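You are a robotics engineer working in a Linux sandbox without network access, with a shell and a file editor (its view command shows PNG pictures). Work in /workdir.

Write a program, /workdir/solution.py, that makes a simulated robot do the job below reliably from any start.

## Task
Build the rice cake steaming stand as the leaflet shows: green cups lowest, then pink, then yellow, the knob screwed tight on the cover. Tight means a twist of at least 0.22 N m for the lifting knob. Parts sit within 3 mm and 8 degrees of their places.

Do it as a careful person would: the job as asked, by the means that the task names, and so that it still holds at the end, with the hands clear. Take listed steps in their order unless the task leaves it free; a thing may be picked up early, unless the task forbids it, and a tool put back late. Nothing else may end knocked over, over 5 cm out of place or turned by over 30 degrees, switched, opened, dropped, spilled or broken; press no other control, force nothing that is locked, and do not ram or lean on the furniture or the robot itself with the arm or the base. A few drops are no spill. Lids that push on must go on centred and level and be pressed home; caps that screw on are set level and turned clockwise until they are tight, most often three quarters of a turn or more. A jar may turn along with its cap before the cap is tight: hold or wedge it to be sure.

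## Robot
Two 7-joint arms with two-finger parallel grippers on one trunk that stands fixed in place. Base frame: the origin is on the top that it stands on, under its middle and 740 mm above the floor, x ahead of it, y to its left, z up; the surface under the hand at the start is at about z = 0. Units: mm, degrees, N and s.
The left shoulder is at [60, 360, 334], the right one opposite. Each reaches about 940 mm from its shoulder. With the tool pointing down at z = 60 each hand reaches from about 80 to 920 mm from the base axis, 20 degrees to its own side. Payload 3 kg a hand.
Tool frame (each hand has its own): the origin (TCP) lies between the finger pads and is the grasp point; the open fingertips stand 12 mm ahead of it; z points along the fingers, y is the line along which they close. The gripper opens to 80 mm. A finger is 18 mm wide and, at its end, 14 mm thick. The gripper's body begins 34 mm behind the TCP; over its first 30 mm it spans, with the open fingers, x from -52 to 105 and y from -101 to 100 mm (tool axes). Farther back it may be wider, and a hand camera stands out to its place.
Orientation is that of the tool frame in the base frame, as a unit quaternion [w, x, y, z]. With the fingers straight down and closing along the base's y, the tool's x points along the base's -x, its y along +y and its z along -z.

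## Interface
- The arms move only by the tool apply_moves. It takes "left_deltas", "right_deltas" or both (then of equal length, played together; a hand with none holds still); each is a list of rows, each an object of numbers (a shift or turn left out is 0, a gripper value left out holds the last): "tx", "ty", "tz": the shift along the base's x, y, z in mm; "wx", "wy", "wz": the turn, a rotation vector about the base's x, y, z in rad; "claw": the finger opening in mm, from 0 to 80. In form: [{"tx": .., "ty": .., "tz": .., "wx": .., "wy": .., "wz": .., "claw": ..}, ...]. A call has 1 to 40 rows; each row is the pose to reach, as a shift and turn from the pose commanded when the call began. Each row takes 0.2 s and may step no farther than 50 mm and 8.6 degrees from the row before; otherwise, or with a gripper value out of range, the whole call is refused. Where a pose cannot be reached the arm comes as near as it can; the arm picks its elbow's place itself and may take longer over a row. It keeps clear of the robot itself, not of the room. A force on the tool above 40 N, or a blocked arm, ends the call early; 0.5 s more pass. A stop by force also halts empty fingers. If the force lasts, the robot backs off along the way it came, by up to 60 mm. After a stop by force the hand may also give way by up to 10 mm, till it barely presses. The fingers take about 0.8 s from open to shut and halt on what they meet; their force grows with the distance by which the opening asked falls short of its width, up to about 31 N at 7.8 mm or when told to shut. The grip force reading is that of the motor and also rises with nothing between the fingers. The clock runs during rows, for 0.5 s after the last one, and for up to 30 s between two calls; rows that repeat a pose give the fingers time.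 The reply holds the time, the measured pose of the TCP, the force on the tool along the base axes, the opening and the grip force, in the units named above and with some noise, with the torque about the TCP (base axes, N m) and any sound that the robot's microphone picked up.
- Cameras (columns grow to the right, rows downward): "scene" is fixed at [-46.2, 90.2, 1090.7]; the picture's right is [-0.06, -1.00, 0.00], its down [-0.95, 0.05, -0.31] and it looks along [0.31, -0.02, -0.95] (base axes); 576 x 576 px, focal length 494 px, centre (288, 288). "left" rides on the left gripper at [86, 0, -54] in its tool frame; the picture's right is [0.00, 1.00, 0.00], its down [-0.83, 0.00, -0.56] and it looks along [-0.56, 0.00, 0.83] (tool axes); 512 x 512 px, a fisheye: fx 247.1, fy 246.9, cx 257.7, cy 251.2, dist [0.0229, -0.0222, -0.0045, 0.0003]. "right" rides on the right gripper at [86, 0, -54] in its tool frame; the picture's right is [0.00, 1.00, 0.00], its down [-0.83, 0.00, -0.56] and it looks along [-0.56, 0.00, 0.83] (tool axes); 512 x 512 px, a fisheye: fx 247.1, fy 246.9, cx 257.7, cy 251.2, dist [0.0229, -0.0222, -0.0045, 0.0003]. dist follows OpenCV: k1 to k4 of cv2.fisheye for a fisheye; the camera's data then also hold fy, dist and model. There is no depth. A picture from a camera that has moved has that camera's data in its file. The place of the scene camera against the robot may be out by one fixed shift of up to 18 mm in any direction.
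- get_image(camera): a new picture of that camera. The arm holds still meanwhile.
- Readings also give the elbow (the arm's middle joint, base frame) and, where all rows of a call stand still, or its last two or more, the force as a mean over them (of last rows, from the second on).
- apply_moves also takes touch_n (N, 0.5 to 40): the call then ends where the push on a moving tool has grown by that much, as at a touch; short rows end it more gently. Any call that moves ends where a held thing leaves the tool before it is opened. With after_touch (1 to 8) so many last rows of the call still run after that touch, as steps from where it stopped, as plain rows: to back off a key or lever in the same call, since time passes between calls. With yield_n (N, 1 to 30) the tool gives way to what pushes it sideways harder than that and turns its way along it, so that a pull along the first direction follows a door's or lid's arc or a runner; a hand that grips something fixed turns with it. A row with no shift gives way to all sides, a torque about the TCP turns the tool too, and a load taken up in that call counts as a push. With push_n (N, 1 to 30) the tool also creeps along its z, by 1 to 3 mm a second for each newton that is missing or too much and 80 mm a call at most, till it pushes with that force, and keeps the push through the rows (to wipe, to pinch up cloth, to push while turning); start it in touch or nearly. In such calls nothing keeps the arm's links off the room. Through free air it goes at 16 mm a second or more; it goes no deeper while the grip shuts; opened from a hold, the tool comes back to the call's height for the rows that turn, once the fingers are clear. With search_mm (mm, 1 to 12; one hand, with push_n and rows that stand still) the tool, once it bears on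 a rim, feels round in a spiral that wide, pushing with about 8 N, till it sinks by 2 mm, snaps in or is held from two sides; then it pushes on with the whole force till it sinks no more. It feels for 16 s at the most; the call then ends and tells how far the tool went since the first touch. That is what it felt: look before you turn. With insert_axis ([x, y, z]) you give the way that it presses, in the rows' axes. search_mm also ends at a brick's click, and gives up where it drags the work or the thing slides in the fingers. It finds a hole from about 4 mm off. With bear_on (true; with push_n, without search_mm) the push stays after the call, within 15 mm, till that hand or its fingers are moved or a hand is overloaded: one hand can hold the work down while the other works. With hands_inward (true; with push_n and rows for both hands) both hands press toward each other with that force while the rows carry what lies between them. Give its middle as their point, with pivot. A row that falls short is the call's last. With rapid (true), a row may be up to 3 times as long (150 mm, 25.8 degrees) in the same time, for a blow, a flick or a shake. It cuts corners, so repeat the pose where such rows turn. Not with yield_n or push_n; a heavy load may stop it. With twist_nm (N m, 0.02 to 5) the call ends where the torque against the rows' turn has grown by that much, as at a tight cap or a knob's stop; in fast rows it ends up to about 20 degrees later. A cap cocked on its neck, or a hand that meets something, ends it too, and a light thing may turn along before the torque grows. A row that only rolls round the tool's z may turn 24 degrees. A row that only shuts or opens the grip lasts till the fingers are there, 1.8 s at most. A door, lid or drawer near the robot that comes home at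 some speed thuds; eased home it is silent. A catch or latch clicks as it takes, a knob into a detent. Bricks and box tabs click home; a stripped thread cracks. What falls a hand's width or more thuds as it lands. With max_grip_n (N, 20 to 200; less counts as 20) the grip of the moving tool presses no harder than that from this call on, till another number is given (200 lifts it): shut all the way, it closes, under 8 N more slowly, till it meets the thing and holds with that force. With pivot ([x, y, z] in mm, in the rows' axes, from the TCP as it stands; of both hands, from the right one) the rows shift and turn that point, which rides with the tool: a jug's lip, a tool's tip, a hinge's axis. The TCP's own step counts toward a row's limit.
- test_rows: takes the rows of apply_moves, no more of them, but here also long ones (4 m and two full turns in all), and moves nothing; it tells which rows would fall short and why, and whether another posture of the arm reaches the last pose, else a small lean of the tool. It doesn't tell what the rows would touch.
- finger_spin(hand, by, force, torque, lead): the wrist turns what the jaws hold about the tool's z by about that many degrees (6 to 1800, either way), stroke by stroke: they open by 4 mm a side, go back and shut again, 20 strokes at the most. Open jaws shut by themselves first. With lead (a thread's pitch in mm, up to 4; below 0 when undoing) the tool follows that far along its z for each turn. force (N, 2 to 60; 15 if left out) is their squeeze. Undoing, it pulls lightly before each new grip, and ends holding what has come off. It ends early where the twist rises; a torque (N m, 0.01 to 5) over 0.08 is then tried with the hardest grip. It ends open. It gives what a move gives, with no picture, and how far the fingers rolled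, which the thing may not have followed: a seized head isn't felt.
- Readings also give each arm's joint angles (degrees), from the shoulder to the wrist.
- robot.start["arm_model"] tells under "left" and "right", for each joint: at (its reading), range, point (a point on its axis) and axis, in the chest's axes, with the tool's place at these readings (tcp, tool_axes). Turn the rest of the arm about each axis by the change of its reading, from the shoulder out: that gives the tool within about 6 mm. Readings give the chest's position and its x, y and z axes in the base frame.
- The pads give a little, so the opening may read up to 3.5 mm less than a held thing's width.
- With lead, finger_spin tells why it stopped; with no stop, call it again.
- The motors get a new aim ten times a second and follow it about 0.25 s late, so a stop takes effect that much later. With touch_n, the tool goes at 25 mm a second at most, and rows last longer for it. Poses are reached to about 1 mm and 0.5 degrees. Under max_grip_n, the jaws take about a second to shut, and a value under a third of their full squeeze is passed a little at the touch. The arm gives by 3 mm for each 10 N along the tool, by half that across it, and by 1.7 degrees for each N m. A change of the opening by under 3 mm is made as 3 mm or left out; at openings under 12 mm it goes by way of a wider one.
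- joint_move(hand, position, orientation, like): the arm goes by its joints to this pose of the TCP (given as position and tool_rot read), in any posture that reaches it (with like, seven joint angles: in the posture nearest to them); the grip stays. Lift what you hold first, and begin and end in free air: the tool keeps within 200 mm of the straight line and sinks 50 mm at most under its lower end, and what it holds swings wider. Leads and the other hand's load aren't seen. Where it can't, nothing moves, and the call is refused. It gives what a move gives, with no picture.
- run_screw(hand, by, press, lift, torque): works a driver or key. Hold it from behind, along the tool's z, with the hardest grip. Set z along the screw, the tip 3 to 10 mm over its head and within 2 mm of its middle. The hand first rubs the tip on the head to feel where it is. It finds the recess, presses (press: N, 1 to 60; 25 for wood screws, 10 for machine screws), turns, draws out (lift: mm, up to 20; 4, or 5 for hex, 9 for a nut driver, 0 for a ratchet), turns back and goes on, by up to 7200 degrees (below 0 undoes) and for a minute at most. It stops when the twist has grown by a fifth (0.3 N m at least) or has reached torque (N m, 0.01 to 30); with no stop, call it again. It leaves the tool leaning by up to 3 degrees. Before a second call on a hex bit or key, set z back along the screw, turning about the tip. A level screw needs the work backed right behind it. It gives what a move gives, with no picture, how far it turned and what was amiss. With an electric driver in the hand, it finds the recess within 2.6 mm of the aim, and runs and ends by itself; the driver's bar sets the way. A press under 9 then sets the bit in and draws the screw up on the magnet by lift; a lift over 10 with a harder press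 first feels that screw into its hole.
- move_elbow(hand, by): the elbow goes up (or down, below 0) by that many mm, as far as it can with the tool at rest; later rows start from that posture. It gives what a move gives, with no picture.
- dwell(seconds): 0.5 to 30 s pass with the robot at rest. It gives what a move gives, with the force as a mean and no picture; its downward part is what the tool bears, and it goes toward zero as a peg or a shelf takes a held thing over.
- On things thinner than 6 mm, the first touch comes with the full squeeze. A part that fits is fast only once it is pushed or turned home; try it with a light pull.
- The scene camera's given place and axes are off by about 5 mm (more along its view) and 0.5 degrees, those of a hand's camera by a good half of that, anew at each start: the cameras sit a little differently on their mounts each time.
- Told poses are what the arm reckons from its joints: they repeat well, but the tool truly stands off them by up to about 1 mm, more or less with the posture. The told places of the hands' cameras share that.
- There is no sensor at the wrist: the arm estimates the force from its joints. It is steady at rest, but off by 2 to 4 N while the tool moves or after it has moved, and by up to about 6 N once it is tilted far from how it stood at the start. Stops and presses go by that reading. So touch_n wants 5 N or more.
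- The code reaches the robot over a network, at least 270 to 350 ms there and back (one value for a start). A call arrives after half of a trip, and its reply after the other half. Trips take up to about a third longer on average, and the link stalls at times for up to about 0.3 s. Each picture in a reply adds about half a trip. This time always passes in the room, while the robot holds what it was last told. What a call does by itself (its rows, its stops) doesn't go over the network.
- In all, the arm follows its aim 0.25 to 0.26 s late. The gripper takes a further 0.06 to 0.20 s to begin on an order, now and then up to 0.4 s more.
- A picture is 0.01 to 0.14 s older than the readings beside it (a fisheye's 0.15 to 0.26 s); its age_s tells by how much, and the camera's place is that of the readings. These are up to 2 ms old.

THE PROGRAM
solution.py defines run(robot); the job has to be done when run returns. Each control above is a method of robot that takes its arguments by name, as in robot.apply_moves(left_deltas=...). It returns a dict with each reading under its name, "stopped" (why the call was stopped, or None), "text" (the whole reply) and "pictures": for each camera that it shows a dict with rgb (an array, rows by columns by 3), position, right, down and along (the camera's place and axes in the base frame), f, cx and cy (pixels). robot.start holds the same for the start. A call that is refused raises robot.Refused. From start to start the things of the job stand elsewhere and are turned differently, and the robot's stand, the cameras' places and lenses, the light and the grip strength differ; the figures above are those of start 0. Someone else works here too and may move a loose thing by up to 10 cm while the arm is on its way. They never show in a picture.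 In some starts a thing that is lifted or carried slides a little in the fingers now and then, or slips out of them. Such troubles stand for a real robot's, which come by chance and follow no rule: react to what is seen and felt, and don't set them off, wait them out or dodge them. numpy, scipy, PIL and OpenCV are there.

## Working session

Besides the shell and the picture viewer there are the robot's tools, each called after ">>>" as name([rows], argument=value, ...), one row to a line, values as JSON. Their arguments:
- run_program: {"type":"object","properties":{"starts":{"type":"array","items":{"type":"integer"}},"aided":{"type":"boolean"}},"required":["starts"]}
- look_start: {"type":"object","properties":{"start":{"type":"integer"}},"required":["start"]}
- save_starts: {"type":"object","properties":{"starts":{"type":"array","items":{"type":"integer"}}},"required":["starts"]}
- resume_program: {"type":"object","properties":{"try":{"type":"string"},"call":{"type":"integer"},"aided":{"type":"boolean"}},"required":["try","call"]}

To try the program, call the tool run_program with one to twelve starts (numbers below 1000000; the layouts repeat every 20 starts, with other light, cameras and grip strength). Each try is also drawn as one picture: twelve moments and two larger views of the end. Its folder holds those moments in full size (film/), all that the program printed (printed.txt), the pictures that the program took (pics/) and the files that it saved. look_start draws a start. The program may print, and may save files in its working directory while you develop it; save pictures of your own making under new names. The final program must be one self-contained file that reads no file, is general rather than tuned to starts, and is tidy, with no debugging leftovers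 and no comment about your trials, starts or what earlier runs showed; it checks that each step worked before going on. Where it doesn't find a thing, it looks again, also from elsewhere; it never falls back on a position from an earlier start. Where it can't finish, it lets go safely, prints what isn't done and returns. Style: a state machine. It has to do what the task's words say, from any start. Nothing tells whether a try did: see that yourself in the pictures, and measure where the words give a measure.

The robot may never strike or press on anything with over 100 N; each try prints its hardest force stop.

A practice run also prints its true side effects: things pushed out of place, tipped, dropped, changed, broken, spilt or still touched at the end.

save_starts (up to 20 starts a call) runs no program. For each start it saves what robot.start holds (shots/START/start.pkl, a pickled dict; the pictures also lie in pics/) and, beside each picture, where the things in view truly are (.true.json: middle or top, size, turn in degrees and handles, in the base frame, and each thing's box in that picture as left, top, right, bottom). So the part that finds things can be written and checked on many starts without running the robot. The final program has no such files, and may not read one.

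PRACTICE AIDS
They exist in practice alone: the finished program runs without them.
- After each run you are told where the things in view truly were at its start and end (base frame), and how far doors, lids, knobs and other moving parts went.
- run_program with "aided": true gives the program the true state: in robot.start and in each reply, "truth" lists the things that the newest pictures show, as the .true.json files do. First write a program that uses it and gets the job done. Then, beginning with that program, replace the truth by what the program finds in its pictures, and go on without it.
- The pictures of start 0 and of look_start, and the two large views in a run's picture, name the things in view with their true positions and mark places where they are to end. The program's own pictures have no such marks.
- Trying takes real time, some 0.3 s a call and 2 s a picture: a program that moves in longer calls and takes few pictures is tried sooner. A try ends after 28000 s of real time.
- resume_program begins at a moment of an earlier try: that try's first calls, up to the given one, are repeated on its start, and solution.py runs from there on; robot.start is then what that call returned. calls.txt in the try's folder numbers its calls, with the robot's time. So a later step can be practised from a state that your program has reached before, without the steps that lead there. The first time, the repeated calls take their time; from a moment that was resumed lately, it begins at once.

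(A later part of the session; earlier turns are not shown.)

```bash
cd /workdir/dev; ls -la . src; cat build.py; cat src/10_base.py src/20_arm.py
```

```text
.:
total 116
drwxr-xr-x 3 agent agent  4096 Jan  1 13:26 .
drwxr-xr-x 7 agent agent  4096 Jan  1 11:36 ..
-rw-r--r-- 1 agent agent   289 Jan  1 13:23 build.py
-rw-r--r-- 1 agent agent  2335 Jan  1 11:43 cam.py
-rw-r--r-- 1 agent agent   428 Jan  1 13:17 data.py
-rw-r--r-- 1 agent agent  1911 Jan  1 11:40 ik.py
-rw-r--r-- 1 agent agent   790 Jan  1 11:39 kin.py
-rw-r--r-- 1 agent agent  1494 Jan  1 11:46 m1.py
-rw-r--r-- 1 agent agent  1830 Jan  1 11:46 m2.py
-rw-r--r-- 1 agent agent  2057 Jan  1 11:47 m3.py
-rw-r--r-- 1 agent agent   761 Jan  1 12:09 m4.py
-rw-r--r-- 1 agent agent  4732 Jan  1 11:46 meas.py
-rw-r--r-- 1 agent agent  4263 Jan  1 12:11 mini.py
-rw-r--r-- 1 agent agent   678 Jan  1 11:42 mont.py
-rw-r--r-- 1 agent agent  1194 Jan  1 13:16 mosaic.py
-rw-r--r-- 1 agent agent 36156 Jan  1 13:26 sol.py
drwxr-xr-x 2 agent agent  4096 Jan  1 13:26 src
-rw-r--r-- 1 agent agent  1121 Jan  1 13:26 t_find.py
-rw-r--r-- 1 agent agent  1401 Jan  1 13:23 tv.py

src:
total 52
drwxr-xr-x 2 agent agent  4096 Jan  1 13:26 .
drwxr-xr-x 3 agent agent  4096 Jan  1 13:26 ..
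-rw-r--r-- 1 agent agent  5453 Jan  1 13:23 10_base.py
-rw-r--r-- 1 agent agent  3401 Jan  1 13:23 20_arm.py
-rw-r--r-- 1 agent agent  5038 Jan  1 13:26 30_room.py
-rw-r--r-- 1 agent agent 14826 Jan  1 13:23 40_vision.py
-rw-r--r-- 1 agent agent  7440 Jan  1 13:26 45_find.py
import glob,sys
src=''.join(open(f).read() for f in sorted(glob.glob('/workdir/dev/src/*.py')))
open('/workdir/dev/sol.py','w').write(src.rstrip()+'\n')
extra=''.join(open(f).read() for f in sys.argv[2:])
if len(sys.argv)>1: open('/workdir/solution.py','w').write(src.rstrip()+'\n'+extra)
"""Builds the rice cake steaming stand: three tiers of cups on a square rod, cover and knob.

Lengths are in mm, angles in degrees, forces in N; poses are in the robot's base frame.
"""
import itertools
from dataclasses import dataclass
from functools import cached_property

import cv2
import numpy as np
from scipy.spatial.transform import Rotation

# ---------------------------------------------------------------- the kit and the bench

COLOURS = ('green', 'pink', 'yellow')           # from the lowest tier up
PLATES = ('tier', 'cover')
SOLIDS = {                                      # cylinders along a part: radius, from, to
    'base': ((60.5, 0, 7), (13.4, 7, 22), (6, 22, 174.5), (3, 174.5, 183.5)),
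    'tier': ((73.9, 0, 3), (10.9, 3, 44)),
    'cover': ((73.8, 0, 3), (10.9, 3, 22)),
    'cup': ((16, 0, 12), (22.2, 12, 30)),
    'knob': ((8.5, 0, 12), (16, 12, 28)),
}
HEIGHT = {kind: solids[-1][2] for kind, solids in SOLIDS.items()}
WIDTH = {kind: max(solid[0] for solid in solids) for kind, solids in SOLIDS.items()}
COLLAR, PLATE, CUP_FOOT = 22, 3, 12
ROD_HALF, BORE_HALF, SEAT_RADIUS = 5.0, 5.45, 17.2
SEATS = np.array([[x, y, 0] for x, y in ((1, 1), (-1, 1), (-1, -1), (1, -1))]) * 48 / np.sqrt(2)
BOARD_TOP, BOARD_HALF = 14.0, np.array([161.0, 413.0])
UP = np.array([0.0, 0.0, 1.0])


# ---------------------------------------------------------------- geometry

def norm(v):
    return np.sqrt((v * v).sum(-1))


def unit(v):
    return v / (norm(v)[..., None] + 1e-12)


def turn(vector):
    """The rotation by a rotation vector in degrees."""
    return cv2.Rodrigues(np.radians(np.asarray(vector, float)))[0]


def turn_of(R):
    """The rotation vector of a rotation, in degrees."""
    return Rotation.from_matrix(R).as_rotvec(degrees=True)


def about_z(angle):
    c, s = np.cos(np.radians(angle)), np.sin(np.radians(angle))
    o = np.zeros_like(c)
    return np.stack([c, -s, o, s, c, o, o, o, o + 1], -1).reshape(np.shape(c) + (3, 3))


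def about_y(angle):
    c, s = np.cos(np.radians(angle)), np.sin(np.radians(angle))
    o = np.zeros_like(c)
    return np.stack([c, o, s, o, o + 1, o, -s, o, c], -1).reshape(np.shape(c) + (3, 3))


def swing(a, b):
    """The shortest rotation that takes the direction a to b."""
    axis = np.cross(a, b)
    return turn(unit(axis) * np.degrees(np.arctan2(norm(axis), a @ b)))


def bearing(v):
    return np.degrees(np.arctan2(v[1], v[0]))


def wrap(angle, period=360):
    return (angle + period / 2) % period - period / 2


def spokes(count):
    """Level unit vectors, evenly spread."""
    a = (np.arange(count) + 0.5) * 2 * np.pi / count
    return np.c_[np.cos(a), np.sin(a), 0 * a]


@dataclass(eq=False)
class Pose:
    p: np.ndarray
    R: np.ndarray

    def __matmul__(self, other):
        return Pose(self.p + self.R @ other.p, self.R @ other.R)

    def __add__(self, shift):
        return Pose(self.p + shift, self.R)

    def inverse(self):
        return Pose(-self.p @ self.R, self.R.T)

    def place(self, points):
        return self.p + points @ self.R.T

    def local(self, points):
        return (points - self.p) @ self.R

    @property
    def axis(self):
        return self.R[:, 2]

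    @property
    def tilt(self):
        return np.degrees(np.arccos(np.clip(self.R[2, 2], -1, 1)))

    @property
    def yaw(self):
        return bearing((swing(self.axis, UP) @ self.R)[:, 0])


def level(x, y, z, yaw=0.0):
    return Pose(np.array([x, y, z], float), about_z(yaw))


@dataclass(eq=False)
class Part:
    """A piece of the kit; its pose has the origin under its middle and z along its axis."""
    kind: str
    pose: Pose
    colour: str = ''

    @property
    def name(self):
        return f'{self.colour} {self.kind}'.strip()

    @property
    def middle(self):
        return self.pose.p + self.pose.axis * HEIGHT[self.kind] / 2

    def skin(self, spacing):
        """Points on the part's surface, in its own axes."""
        rings = []
        for radius, low, high in SOLIDS[self.kind]:
            radii = np.arange(radius, 0, -1.5 * spacing) if radius > 20 else [radius]
            heights = np.linspace(low, high, 2 + int((high - low) / spacing))
            for r, z in {*((radius, z) for z in heights), *((r, high) for r in radii)}:
                rings.append(r * spokes(max(6, int(6.3 * r / spacing))) + z * UP)
        return np.concatenate(rings)

    def underside(self):
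        """The height of its lowest point."""
        slope = np.sin(np.radians(self.pose.tilt))
        return min(self.pose.p[2] + z * self.pose.axis[2] - radius * slope
                   for radius, *ends in SOLIDS[self.kind] for z in ends)

    def hides(self, points, eye, margin=0.0):
        """Tells for each point whether the part lies between it and the eye."""
        start = self.pose.local(points)
        way = self.pose.local(eye) - start
        rise = np.where(np.abs(way[:, 2]) < 1e-6, 1e-6, way[:, 2])
        nearest = -(start[:, :2] * way[:, :2]).sum(1) / ((way[:, :2] ** 2).sum(1) + 1e-9)
        hidden = np.zeros(len(points), bool)
        for radius, low, high in SOLIDS[self.kind]:
            a, b = (low - margin - start[:, 2]) / rise, (high + margin - start[:, 2]) / rise
            a, b = np.maximum(np.minimum(a, b), 0), np.minimum(np.maximum(a, b), 1)
            at = start[:, :2] + np.clip(nearest, a, b)[:, None] * way[:, :2]
            hidden |= (a < b) & (norm(at) < radius + margin)
        return hidden


# ---------------------------------------------------------------- the arms

SIDE = {'left': 1, 'right': -1}
SHOULDER = {hand: np.array([60.0, 360.0 * side, 334.0]) for hand, side in SIDE.items()}
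MIRROR = {'left': np.array([-1, 1, -1, 1, -1, 1, -1.0]), 'right': np.ones(7)}
LIMITS = np.array([[-164, 164], [-99, 99], [-164, 164], [6, 174], [-164, 164], [-33, 179],
                   [-209, 119.0]])
CAMERA_AT = np.array([86, 0, -54.0])            # in the tool's axes
CAMERA_LOOKS = unit(np.array([-0.56, 0, 0.83]))
BODY = np.array([                               # boxes in the tool's axes: two opposite corners
    [[-19, -102, -62], [19, 102, -34]], [[-31, -103, -126], [31, 103, -62]],
    [[-53, -22, -86], [-25, 22, -43]], [[76, -14, -78], [104, 14, -46]],
    [[25, -10, -102], [85, 10, -64]]], float)
FINGER = np.array([[[-9, 0, -4], [9, 16, 12]], [[-10, 0, -16], [10, 21, -4]],
                   [[-10.5, 0, -34], [10.5, 26.5, -16]]], float)
CORNERS = np.array(list(itertools.product((0, 1), repeat=3)))


def tool_axes(heading, lean=0.0):
    """Fingers down, then leant forward along the heading, which lowers the camera."""
    return about_z(heading) @ about_y(-lean) @ np.diag([-1.0, 1, -1])


def finger_boxes(gap):
    one = FINGER + [0, gap / 2, 0]
    return np.concatenate([one, np.sort(one * [1, -1, 1], axis=1)])


def corners(boxes):
    return boxes[:, CORNERS, [0, 1, 2]]


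def forward(hand, joints):
    """The tool's position and axes, the elbow and the wrist for rows of joint angles."""
    q = np.moveaxis(np.asarray(joints, float) * MIRROR[hand], -1, 0)
    R = about_z(q[0]) @ about_y(q[1]) @ about_z(q[2])
    elbow = SHOULDER[hand] + R @ [82.5, 0, 316]
    R = R @ about_y(q[3])
    wrist = elbow + R @ [-82.5, 0, 384]
    R = R @ about_z(q[4]) @ about_y(q[5])
    return wrist + R @ [-88, 0, 207], R @ about_z(q[6]), elbow, wrist


def inverse(hand, pose):
    """All postures that reach a pose, over a grid of angles of the last joint."""
    q7 = np.arange(LIMITS[6, 0] + 1, LIMITS[6, 1], 2.0) * MIRROR[hand][6]
    R6 = pose.R @ about_z(-q7)
    reach = np.einsum('nji,nj->ni', R6, SHOULDER[hand] - pose.p + R6 @ [-88, 0, 207])
    upper, lower = np.hypot(82.5, 316), np.hypot(82.5, 384)
    with np.errstate(invalid='ignore'):
        q4 = np.degrees(np.arccos((norm(reach) ** 2 - upper ** 2 - lower ** 2) / (2 * upper * lower))
                        + np.arctan2(82.5, 316) + np.arctan2(82.5, 384))
        back = about_y(-q4) @ [-82.5, 0, -316] + [82.5, 0, -384]
        spread = np.arccos(back[:, 2] / np.hypot(reach[:, 0], reach[:, 2]))
    found = []
    for wrist_way, shoulder_way in itertools.product((1, -1), repeat=2):
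        q6 = np.degrees(np.arctan2(-reach[:, 0], reach[:, 2]) + wrist_way * spread)
        q5 = bearing(back.T) - bearing(np.einsum('nij,nj->in', about_y(q6), reach))
        R3 = R6 @ about_y(-q6) @ about_z(-q5) @ about_y(-q4)
        q1 = bearing(shoulder_way * R3[:, :, 2].T)
        q2 = shoulder_way * np.degrees(np.arccos(np.clip(R3[:, 2, 2], -1, 1)))
        q3 = bearing(shoulder_way * (R3[:, 2] * [-1, 1, 1]).T)
        found.append(np.c_[wrap(np.c_[q1, q2, q3, q4, q5, q6]), q7] * MIRROR[hand])
    found = np.concatenate(found)
    return found[slack(found) > 0]


def slack(joints):
    """How far the nearest joint is from its limit."""
    return np.minimum(joints - LIMITS[:, 0], LIMITS[:, 1] - joints).min(-1)
```

```bash
cd /workdir/dev; cat src/30_room.py src/40_vision.py
```

```text
# ---------------------------------------------------------------- the room

class Room:
    """The furniture, placed by the wooden board, and the distance that an arm keeps from it."""

    def __init__(self, board, tripod):
        self.board = np.asarray(board, float)
        x, y = self.board
        slope = np.linspace([x + 172, 0, 0], [x + 322, 0, 262], 22)
        self.leaflet = (slope[:, None] + np.linspace([0, y - 492, 0], [0, y - 64, 0], 30)).reshape(-1, 3)
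        self.posts = [(x + 245, y + side * 760, 90, 520) for side in (1, -1)]       # x, y, radius, top
        self.posts += [(-10, 0, 100, 120), (-30, 0, 70, 2000), (*tripod[:2], 70, 2000)]
        self.walls = x + 360, y - 865, y + 865

    def floor(self, points, margin=0.0):
        on_board = (np.abs(points[..., :2] - self.board) < BOARD_HALF + margin).all(-1)
        return BOARD_TOP * on_board

    def free_of_walls(self, points):
        """The distance of points from the walls and from the things that stand like posts."""
        x, y, z = np.moveaxis(points, -1, 0)
        gaps = [np.maximum(self.walls[0] - x, z - 300), y - self.walls[1], self.walls[2] - y]
        gaps += [np.maximum(np.hypot(x - px, y - py) - radius, z - top) for px, py, radius, top in self.posts]
        return np.min(gaps, axis=0)


def box_distance(points, boxes):
    beyond = np.maximum(boxes[:, None, 0] - points, points - boxes[:, None, 1])
    return (norm(np.maximum(beyond, 0)) + np.minimum(beyond.max(-1), 0)).min(initial=1e3)


def cylinder_distance(points, radius, low, high):
    aside, beyond = norm(points[:, :2]) - radius, np.maximum(low - points[:, 2], points[:, 2] - high)
    return (np.hypot(np.maximum(aside, 0), np.maximum(beyond, 0))
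            + np.minimum(np.maximum(aside, beyond), 0)).min(initial=1e3)


def links(hand, joints):
    """Balls that fill an arm from its shoulder to its gripper: centres and radii."""
    tcp, R, elbow, wrist = forward(hand, joints)
    chain = [np.broadcast_to(SHOULDER[hand], tcp.shape), elbow, wrist, tcp - R[..., 2] * 207,
             tcp - R[..., 2] * 150]
    centres = [a + (b - a) * share for a, b, count in zip(chain, chain[1:], (4, 6, 2, 1))
               for share in np.arange(1, count + 1) / count]
    return np.stack(centres, -2), np.array([80.0] * 4 + [75, 70, 70, 75, 75, 70] + [60, 55, 52])


class Obstacles:
    """All that one arm and its load have to keep clear of."""

    def __init__(self, room, parts, other_hand, other_joints, gap, load=None):
        self.room, self.load = room, load
        self.boxes = np.concatenate([BODY, finger_boxes(gap)])
        self.points = np.concatenate([room.leaflet] + [x.pose.place(x.skin(7)) for x in parts])
        self.hull = corners(self.boxes).reshape(-1, 3)
        self.load_hull = load.pose.place(load.skin(15)) if load else np.zeros((0, 3))
        columns = [(s[0], s[1], z) for s in SHOULDER.values() for z in np.arange(0, 340, 40)]
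        self.columns = np.array(columns), np.where(np.array(columns)[:, 2] < 200, 78.0, 95.0)
        centres, radii = links(other_hand, other_joints)
        tcp, R = forward(other_hand, other_joints)[:2]
        gripper = Pose(tcp, R).place(np.array([[0, -65, -60], [0, 65, -60], [0, 0, -30], [60, 0, -70]]))
        self.other = np.r_[centres, gripper], np.r_[radii, [62.0] * 4]

    def for_tool(self, tool, load_too=True):
        """The clearance of the gripper and of what it holds from things, the bench aside."""
        near = tool.local(self.points[norm(self.points - tool.p) < 240])
        gap = min(box_distance(near, self.boxes), cylinder_distance(near, 52, -260, -100))
        hull = self.hull
        if self.load and load_too:
            local = self.load.pose.local(near)
            gap = min(gap, *(cylinder_distance(local, *solid) for solid in SOLIDS[self.load.kind]))
            hull = np.r_[hull, self.load_hull]
        hull = tool.place(hull)
        for centres, radii in (self.columns, self.other):
            gap = min(gap, (norm(hull[:, None] - centres) - radii).min())
        return min(gap, self.room.free_of_walls(hull).min())

    def over_bench(self, tool):
        """The gripper's height over the table or the board."""
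        hull = tool.place(self.hull)
        return (hull[:, 2] - self.room.floor(hull, 5)).min()

    def lowest(self, tool):
        return tool.place(np.r_[self.hull, self.load_hull])[:, 2].min()

    def for_arm(self, hand, joints):
        """The clearance of the arm's links, for rows of joint angles."""
        centres, radii = links(hand, joints)
        gaps = np.minimum(self.room.free_of_walls(centres), centres[..., 2] - 60)
        tall = self.points[self.points[:, 2] > 60][::4]
        gaps = np.minimum(gaps, norm(centres[..., None, :] - tall).min(-1))
        gaps = np.minimum(gaps, (norm(centres[..., None, :] - self.other[0]) - self.other[1]).min(-1))
        own = (norm(centres[..., 9:, None, :] - self.columns[0]) - self.columns[1]).min(-1)
        return np.minimum((gaps - radii).min(-1), (own - radii[9:]).min(-1))


# ---------------------------------------------------------------- pictures

WOOD = np.array([0.32, -0.34])                  # the board's log red/green and blue/green
CUP_HEM, CUP_TOE, CUP_LINING, KNOB_ROUND = 1.5, 4.0, 19.0, 2.5


class Camera:
    """What has been learnt about a hand's camera: its seat on the mount and its colour cast."""

    def __init__(self):
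        self.mount = Pose(np.zeros(3), np.eye(3))
        self.wood = WOOD
        self.brightness = 100.0

    def balance(self, view):
        """Takes the board's wood as the colour reference."""
        sample = view.smooth[60:260, 100:410].reshape(-1, 3)
        chroma = np.log(sample[:, [0, 2]] / sample[:, [1]])
        for radius in (0.13, 0.11, 0.09, 0.08, 0.08):
            near = norm(chroma - self.wood) < radius
            if near.any():
                self.wood = np.median(chroma[near], axis=0)
                self.brightness = np.median(sample[near, 1])


class View:
    """A fisheye picture from a hand, with the tool's pose and opening at the time."""

    def __init__(self, picture, camera, tool, gap):
        u, _, v = np.linalg.svd(np.array([picture[k] for k in ('right', 'down', 'along')]).T)
        self.told = Pose(np.array(picture['position'], float), u @ v)
        self.focal = np.array([picture['f'], picture['fy']])
        self.centre = np.array([picture['cx'], picture['cy']]) - 0.5
        self.warp = np.r_[picture['dist'][::-1], 1]
        self.rgb = picture['rgb'].astype(np.float32)
        self.camera, self.tool, self.gap = camera, tool, gap
        self.tints = {}

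    @property
    def pose(self):
        return self.told @ self.camera.mount

    def project(self, points):
        v = self.pose.local(points)
        off = norm(v[..., :2]) + 1e-9
        angle = np.arctan2(off, v[..., 2])
        scale = angle * np.polyval(self.warp, np.minimum(angle, 1.3) ** 2) / off
        return v[..., :2] * scale[..., None] * self.focal + self.centre

    def rays(self, pixels):
        v = (pixels - self.centre) / self.focal
        angle = off = norm(v) + 1e-9
        for _ in range(4):
            angle = off / np.polyval(self.warp, np.minimum(angle, 1.3) ** 2)
        local = np.concatenate([v * (np.sin(angle) / off)[..., None], np.cos(angle)[..., None]], -1)
        return local @ self.pose.R.T

    @cached_property
    def smooth(self):
        return cv2.GaussianBlur(self.rgb, (0, 0), 0.7) + 4

    @cached_property
    def contrast(self):
        """Brightness and two colour differences, in which edges are looked for."""
        mix = np.array([[0.58, 0.58, 0.58], [1.8, -1.8, 0], [0.7, 0.7, -1.4]], np.float32)
        return cv2.transform(np.sqrt(self.rgb * self.camera.brightness / 100 + 8), mix) * 20

    @cached_property
    def open(self):
        """Where the picture shows the room, not the lens's rim or the gripper."""
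        rows, columns = np.indices(self.rgb.shape[:2])
        mask = (np.hypot(columns - self.centre[0], rows - self.centre[1]) < 258).astype(np.uint8)
        mask[:2] = mask[-2:] = mask[:, :2] = mask[:, -2:] = 0
        edge = np.linspace([19, -103, -33], [19, 103, -33], 15)
        body = np.r_[self.project(self.tool.place(edge)), [[512, 512], [0, 512]]]
        cv2.fillPoly(mask, [body.round().astype(np.int32)], 0)
        for box in corners(finger_boxes(self.gap)):
            self.paint(mask, self.tool.place(box), 0, 2)
        return mask

    def paint(self, mask, points, value, grow=0):
        hull = cv2.convexHull(self.project(points).round().astype(np.int32))
        cv2.fillConvexPoly(mask, hull, value)
        if grow:
            cv2.polylines(mask, [hull], True, value, 2 * grow)

    def cover(self, mask, part, value, grow=0):
        """Paints the part's silhouette into a mask."""
        for radius, low, high in SOLIDS[part.kind]:
            ring = radius * spokes(32)
            points = part.pose.place(np.r_[ring + low * UP, ring + high * UP])
            ahead = unit(self.pose.local(points))[:, 2] > 0.2
            if ahead.sum() > 2:
                self.paint(mask, points[ahead], value, grow)

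    def tint(self, name):
        """How much each pixel looks like a material, from 0 to 1."""
        if not self.tints:
            red, green, blue = np.moveaxis(np.log(self.smooth), -1, 0)
            red, blue = red - green - self.camera.wood[0], blue - green - self.camera.wood[1]
            rosy, pale = (red + blue) * 0.707, (blue - red) * 0.707

            def ramp(value, low, high):
                return np.clip((value - low) / (high - low), 0, 1).astype(np.float32)

            leafy = ramp(-rosy, 0.1, 0.28)
            steel = ramp(pale, 0.24, 0.36) * ramp(np.abs(rosy), 0.2, 0.12)
            shade = self.smooth[..., 1] / self.camera.brightness
            self.tints = {
                'pink': ramp(rosy, 0.03, 0.15), 'green': leafy * ramp(pale, 0.03, 0.12),
                'yellow': leafy * ramp(pale, 0.12, 0.03), 'steel': steel,
                'black': np.maximum(steel, ramp(shade, 0.5, 0.3) * ramp(np.abs(rosy), 0.35, 0.25)),
                'wood': ramp(pale, 0.15, 0.07) * ramp(np.abs(rosy + 0.01), 0.15, 0.09)}
        return self.tints[name]


def read(image, pixels):
    """Samples an image at an array of pixel positions."""
    grid = pixels.astype(np.float32).reshape(len(pixels), -1, 2)
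    values = cv2.remap(image, grid, None, cv2.INTER_LINEAR)
    return values.reshape(pixels.shape[:-1] + image.shape[2:])


def material(part):
    return part.colour or ('black' if part.kind == 'knob' else 'steel')


# ---------------------------------------------------------------- fitting parts to pictures

def outline(part, eye):
    """The edges of a part that an eye could see: points, tangents, outward directions, and
    whether the part's material ends there."""
    eye = part.pose.local(eye)
    found = []

    def add(points, along, outward, ends):
        found.append(np.c_[points, np.broadcast_to(along, points.shape),
                           np.broadcast_to(outward, points.shape), np.full(len(points), ends)])

    def crease(radius, z, facing, count, ends=True, sign=1, centre=0):
        if facing * (eye[2] - z) > 0:
            out = spokes(count)
            add(centre + radius * out + z * UP, np.cross(UP, out), sign * out, ends)

    def rounded(radius, z, facing, fillet, count):
        out = spokes(count)
        core = (radius - fillet) * out + (z - facing * fillet) * UP
        normal = unit(np.cross(np.cross(UP, out), eye - core))
        normal *= np.sign(((out + facing * UP) * normal).sum(1))[:, None]
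        on = ((normal * out).sum(1) > 0) & (normal[:, 2] * facing > 0)
        add((core + fillet * normal)[on], np.cross(UP, out)[on], normal[on], True)

    def flanks(radius, low, high, count, ends=True):
        if norm(eye[:2]) > 1.2 * radius:
            for side in (1, -1):
                out = about_z(bearing(eye) + side * np.degrees(np.arccos(radius / norm(eye[:2]))))[:, 0]
                add(np.linspace(radius * out + low * UP, radius * out + high * UP, count), UP, out, ends)

    def square(half, z, facing):
        if facing * (eye[2] - z) > 0:
            for out in spokes(4) @ about_z(45):
                along = np.cross(UP, out)
                add(half * (out + np.linspace(-0.6, 0.6, 5)[:, None] * along) + z * UP, along, out, False)

    (inner, _, step), (outer, _, top) = SOLIDS[part.kind][:2]
    if part.kind == 'cup':
        rounded(outer, top, 1, 0.5, 48)
        rounded(outer, step, -1, CUP_HEM, 48)
        rounded(inner, 0, -1, CUP_TOE, 36)
        flanks(outer, step + 2, top - 1, 6)
        flanks(inner, CUP_TOE + 1, step - 1, 3)
        if eye[2] - top > 0.25 * norm(eye[:2]):
            crease(CUP_LINING, top, 1, 36, sign=-1)
    elif part.kind == 'knob':
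        rounded(outer, top, 1, KNOB_ROUND, 40)
        rounded(outer, step, -1, KNOB_ROUND, 40)
        rounded(inner, 0, -1, 0.5, 24)
        flanks(outer, step + 3, top - 3, 4)
        flanks(inner, 1, step - 1, 4)
    elif part.kind == 'base':
        crease(inner, step, 1, 72)
        crease(outer, top, 1, 24, False)
        shoulder = SOLIDS['base'][2][2]
        posts = ROD_HALF * np.sqrt(2) * spokes(4)
        aside = wrap(bearing((posts - eye).T) - bearing(-eye))
        for post in posts[[aside.argmin(), aside.argmax()]]:
            add(np.linspace(post + (top + 6) * UP, post + (shoulder - 6) * UP, 28), UP, unit(post), False)
        flanks(3, shoulder + 1, HEIGHT['base'] - 1, 4, False)
        crease(3, HEIGHT['base'], 1, 8, False)
    else:
        for z, facing in ((PLATE, 1), (0, -1)):
            crease(inner, z, facing, 72)
            for seat in SEATS if part.kind == 'tier' else ():
                crease(SEAT_RADIUS, z, facing, 20, sign=-1, centre=seat)
        crease(outer, top, 1, 20, False)
        square(BORE_HALF, top, 1)
        square(BORE_HALF, 0, -1)
    rows = np.concatenate(found)
    R = part.pose.R.T
    return part.pose.place(rows[:, :3]), rows[:, 3:6] @ R, rows[:, 6:9] @ R, rows[:, 9] > 0


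def trace(view, part, others=(), held=False):
    """The part's outline as far as the view shows it: points, tangents, pixels, outward
    normals in the picture and whether the material ends there."""
    eye = view.pose.p
    points, along, outward, ends = outline(part, eye)
    pixels, ahead, outside = view.project(np.stack([points, points + along / 4, points + outward / 4]))
    normals = unit((ahead - pixels)[:, ::-1] * [1, -1])
    normals *= np.sign(((outside - pixels) * normals).sum(1))[:, None]
    seen = ~part.hides(points + unit(eye - points), eye, -0.6 if part.kind != 'base' else -1.2)
    if held:
        seen &= view.tool.local(points)[:, 2] > -30
    else:
        seen &= read(view.open, pixels) > 0
    for other in others:
        if other is not part and in_line(eye, other, part):
            seen &= ~other.hides(points + 4 * unit(eye - points), eye, 1.0)
    return points[seen], along[seen], pixels[seen], normals[seen], ends[seen]


def in_line(eye, a, b):
    """Whether two parts may overlap as the eye sees them."""
    ways = np.array([a.middle, b.middle]) - eye
    sizes = np.array([np.hypot(WIDTH[x.kind], HEIGHT[x.kind] / 2) for x in (a, b)])
    apart = np.arccos(np.clip(unit(ways).prod(0).sum(), -1, 1))
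    return apart < np.arcsin(np.minimum(sizes / norm(ways), 1)).sum()


def find_edges(view, part, others, reach, held):
    """Looks for the picture's edge across each outline point: by the material where the
    reach is long, else by contrast. Gives the points and the planes of sight through the edges."""
    points, along, pixels, normals, ends = trace(view, part, others, held)
    if len(points) == 0:
        return points, points
    step = 0.5 if reach > 3 else 0.25
    offsets = np.arange(-reach - 2, reach + 2.01, step)
    lines = pixels[:, None] + offsets[:, None] * normals[:, None]
    sideways = (normals[:, ::-1] * [1, -1])[:, None]
    image = view.tint(material(part)) if reach > 3 else view.contrast
    profile = sum(read(image, lines + k * sideways) for k in (-1, 0, 1)) / 3
    taps = np.arange(-2, 2.01, step)
    kernel = taps * np.exp(-0.5 * (taps / 0.7) ** 2)
    slope = cv2.filter2D(profile, -1, (kernel / (kernel @ taps))[None], borderType=cv2.BORDER_REPLICATE)
    strength, least = (-slope * ends[:, None], 0.08) if reach > 3 else (norm(slope), 4.0)
    before, here, after = strength[:, :-2], strength[:, 1:-1], strength[:, 2:]
    peaks = np.where((here >= before) & (here > after) & (here > least), here, 0)
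    peaks = peaks * np.exp(-0.5 * (offsets[1:-1] / reach) ** 2) * (np.abs(offsets[1:-1]) <= reach)
    best = np.arange(len(points)), peaks.argmax(1)
    bend = np.minimum(before[best] - 2 * here[best] + after[best], -1e-6)
    shift = offsets[1:-1][best[1]] + step * (before[best] - after[best]) / (2 * bend)
    good = peaks[best] > 0
    sight = view.rays((pixels + shift[:, None] * normals)[good])
    return points[good], unit(np.cross(sight, along[good]))


def fit(parts, views, others=(), spread=(10, 10, 10, 10, 10, 10), reaches=(8, 5, 2.5, 1.5, 1.5),
        held=False, camera=None):
    """Moves the parts till their outlines lie on the pictures' edges. Spread is how far they
    may be from where they were thought to be, in shift and turn, along the tool's axes for a
    held part. With a camera, its seat on the mount is found as well."""
    axes = views[0].tool.R if held else np.eye(3)
    size = 6 * len(parts) + 6
    stiffness = 1 / np.r_[np.tile(spread, len(parts)), [10, 10, 10, 1, 1, 1]] ** 2
    moved = np.zeros(size)
    for reach in reaches:
        rows, errors = [np.zeros((0, size))], [np.zeros(0)]
        for view, (index, part) in itertools.product(views, enumerate(parts)):
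            points, planes = find_edges(view, part, others, reach, held)
            sight = points - view.pose.p
            planes = planes * (view.focal[0] / norm(sight))[:, None]
            row = np.zeros((len(points), size))
            lever = np.radians(np.cross(points - part.middle, planes))
            row[:, 6 * index:6 * index + 6] = np.c_[planes @ axes, lever @ axes]
            if camera:
                row[:, -6:] = -np.c_[planes @ view.pose.R, np.radians(np.cross(sight, planes)) @ view.pose.R]
            rows.append(row)
            errors.append((planes * sight).sum(1))
        rows, errors = np.concatenate(rows), np.concatenate(errors)
        change, tolerance = np.zeros(size), max(0.35, reach / 5)
        for scale in (3, 2, 1, 1, 1):
            weight = 1 / (1 + ((errors + rows @ change) / (scale * tolerance)) ** 2) / (4 * tolerance) ** 2
            change = -np.linalg.solve((rows.T * weight) @ rows + np.diag(stiffness),
                                      (rows.T * weight) @ errors + stiffness * moved)
        moved += change
        for part, (shift, spin) in zip(parts, change.reshape(-1, 2, 3)):
            R = turn(axes @ spin) @ part.pose.R
            part.pose = Pose(part.middle + axes @ shift - R[:, 2] * HEIGHT[part.kind] / 2, R)
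        if camera:
            camera.mount = camera.mount @ Pose(change[-6:-3], turn(change[-3:]))


def support(part, views, others=(), held=False):
    """The share of the part's visible outline at which its material does end, and the number
    of outline points that this rests on."""
    marks = []
    for view in views:
        points, _, pixels, normals, ends = trace(view, part, others, held)
        if ends.any():
            across = np.array([-2.2, -1.2, -0.6, 0.6, 1.4, 2.4])[:, None] * normals[ends, None]
            values = read(view.tint(material(part)), pixels[ends, None] + across)
            marks.append(np.clip(1.8 * (values[:, :3].max(1) - values[:, 3:].min(1)), 0, 1))
    marks = np.concatenate(marks) if marks else np.zeros(0)
    return marks.sum() / max(len(marks), 1), len(marks)
```

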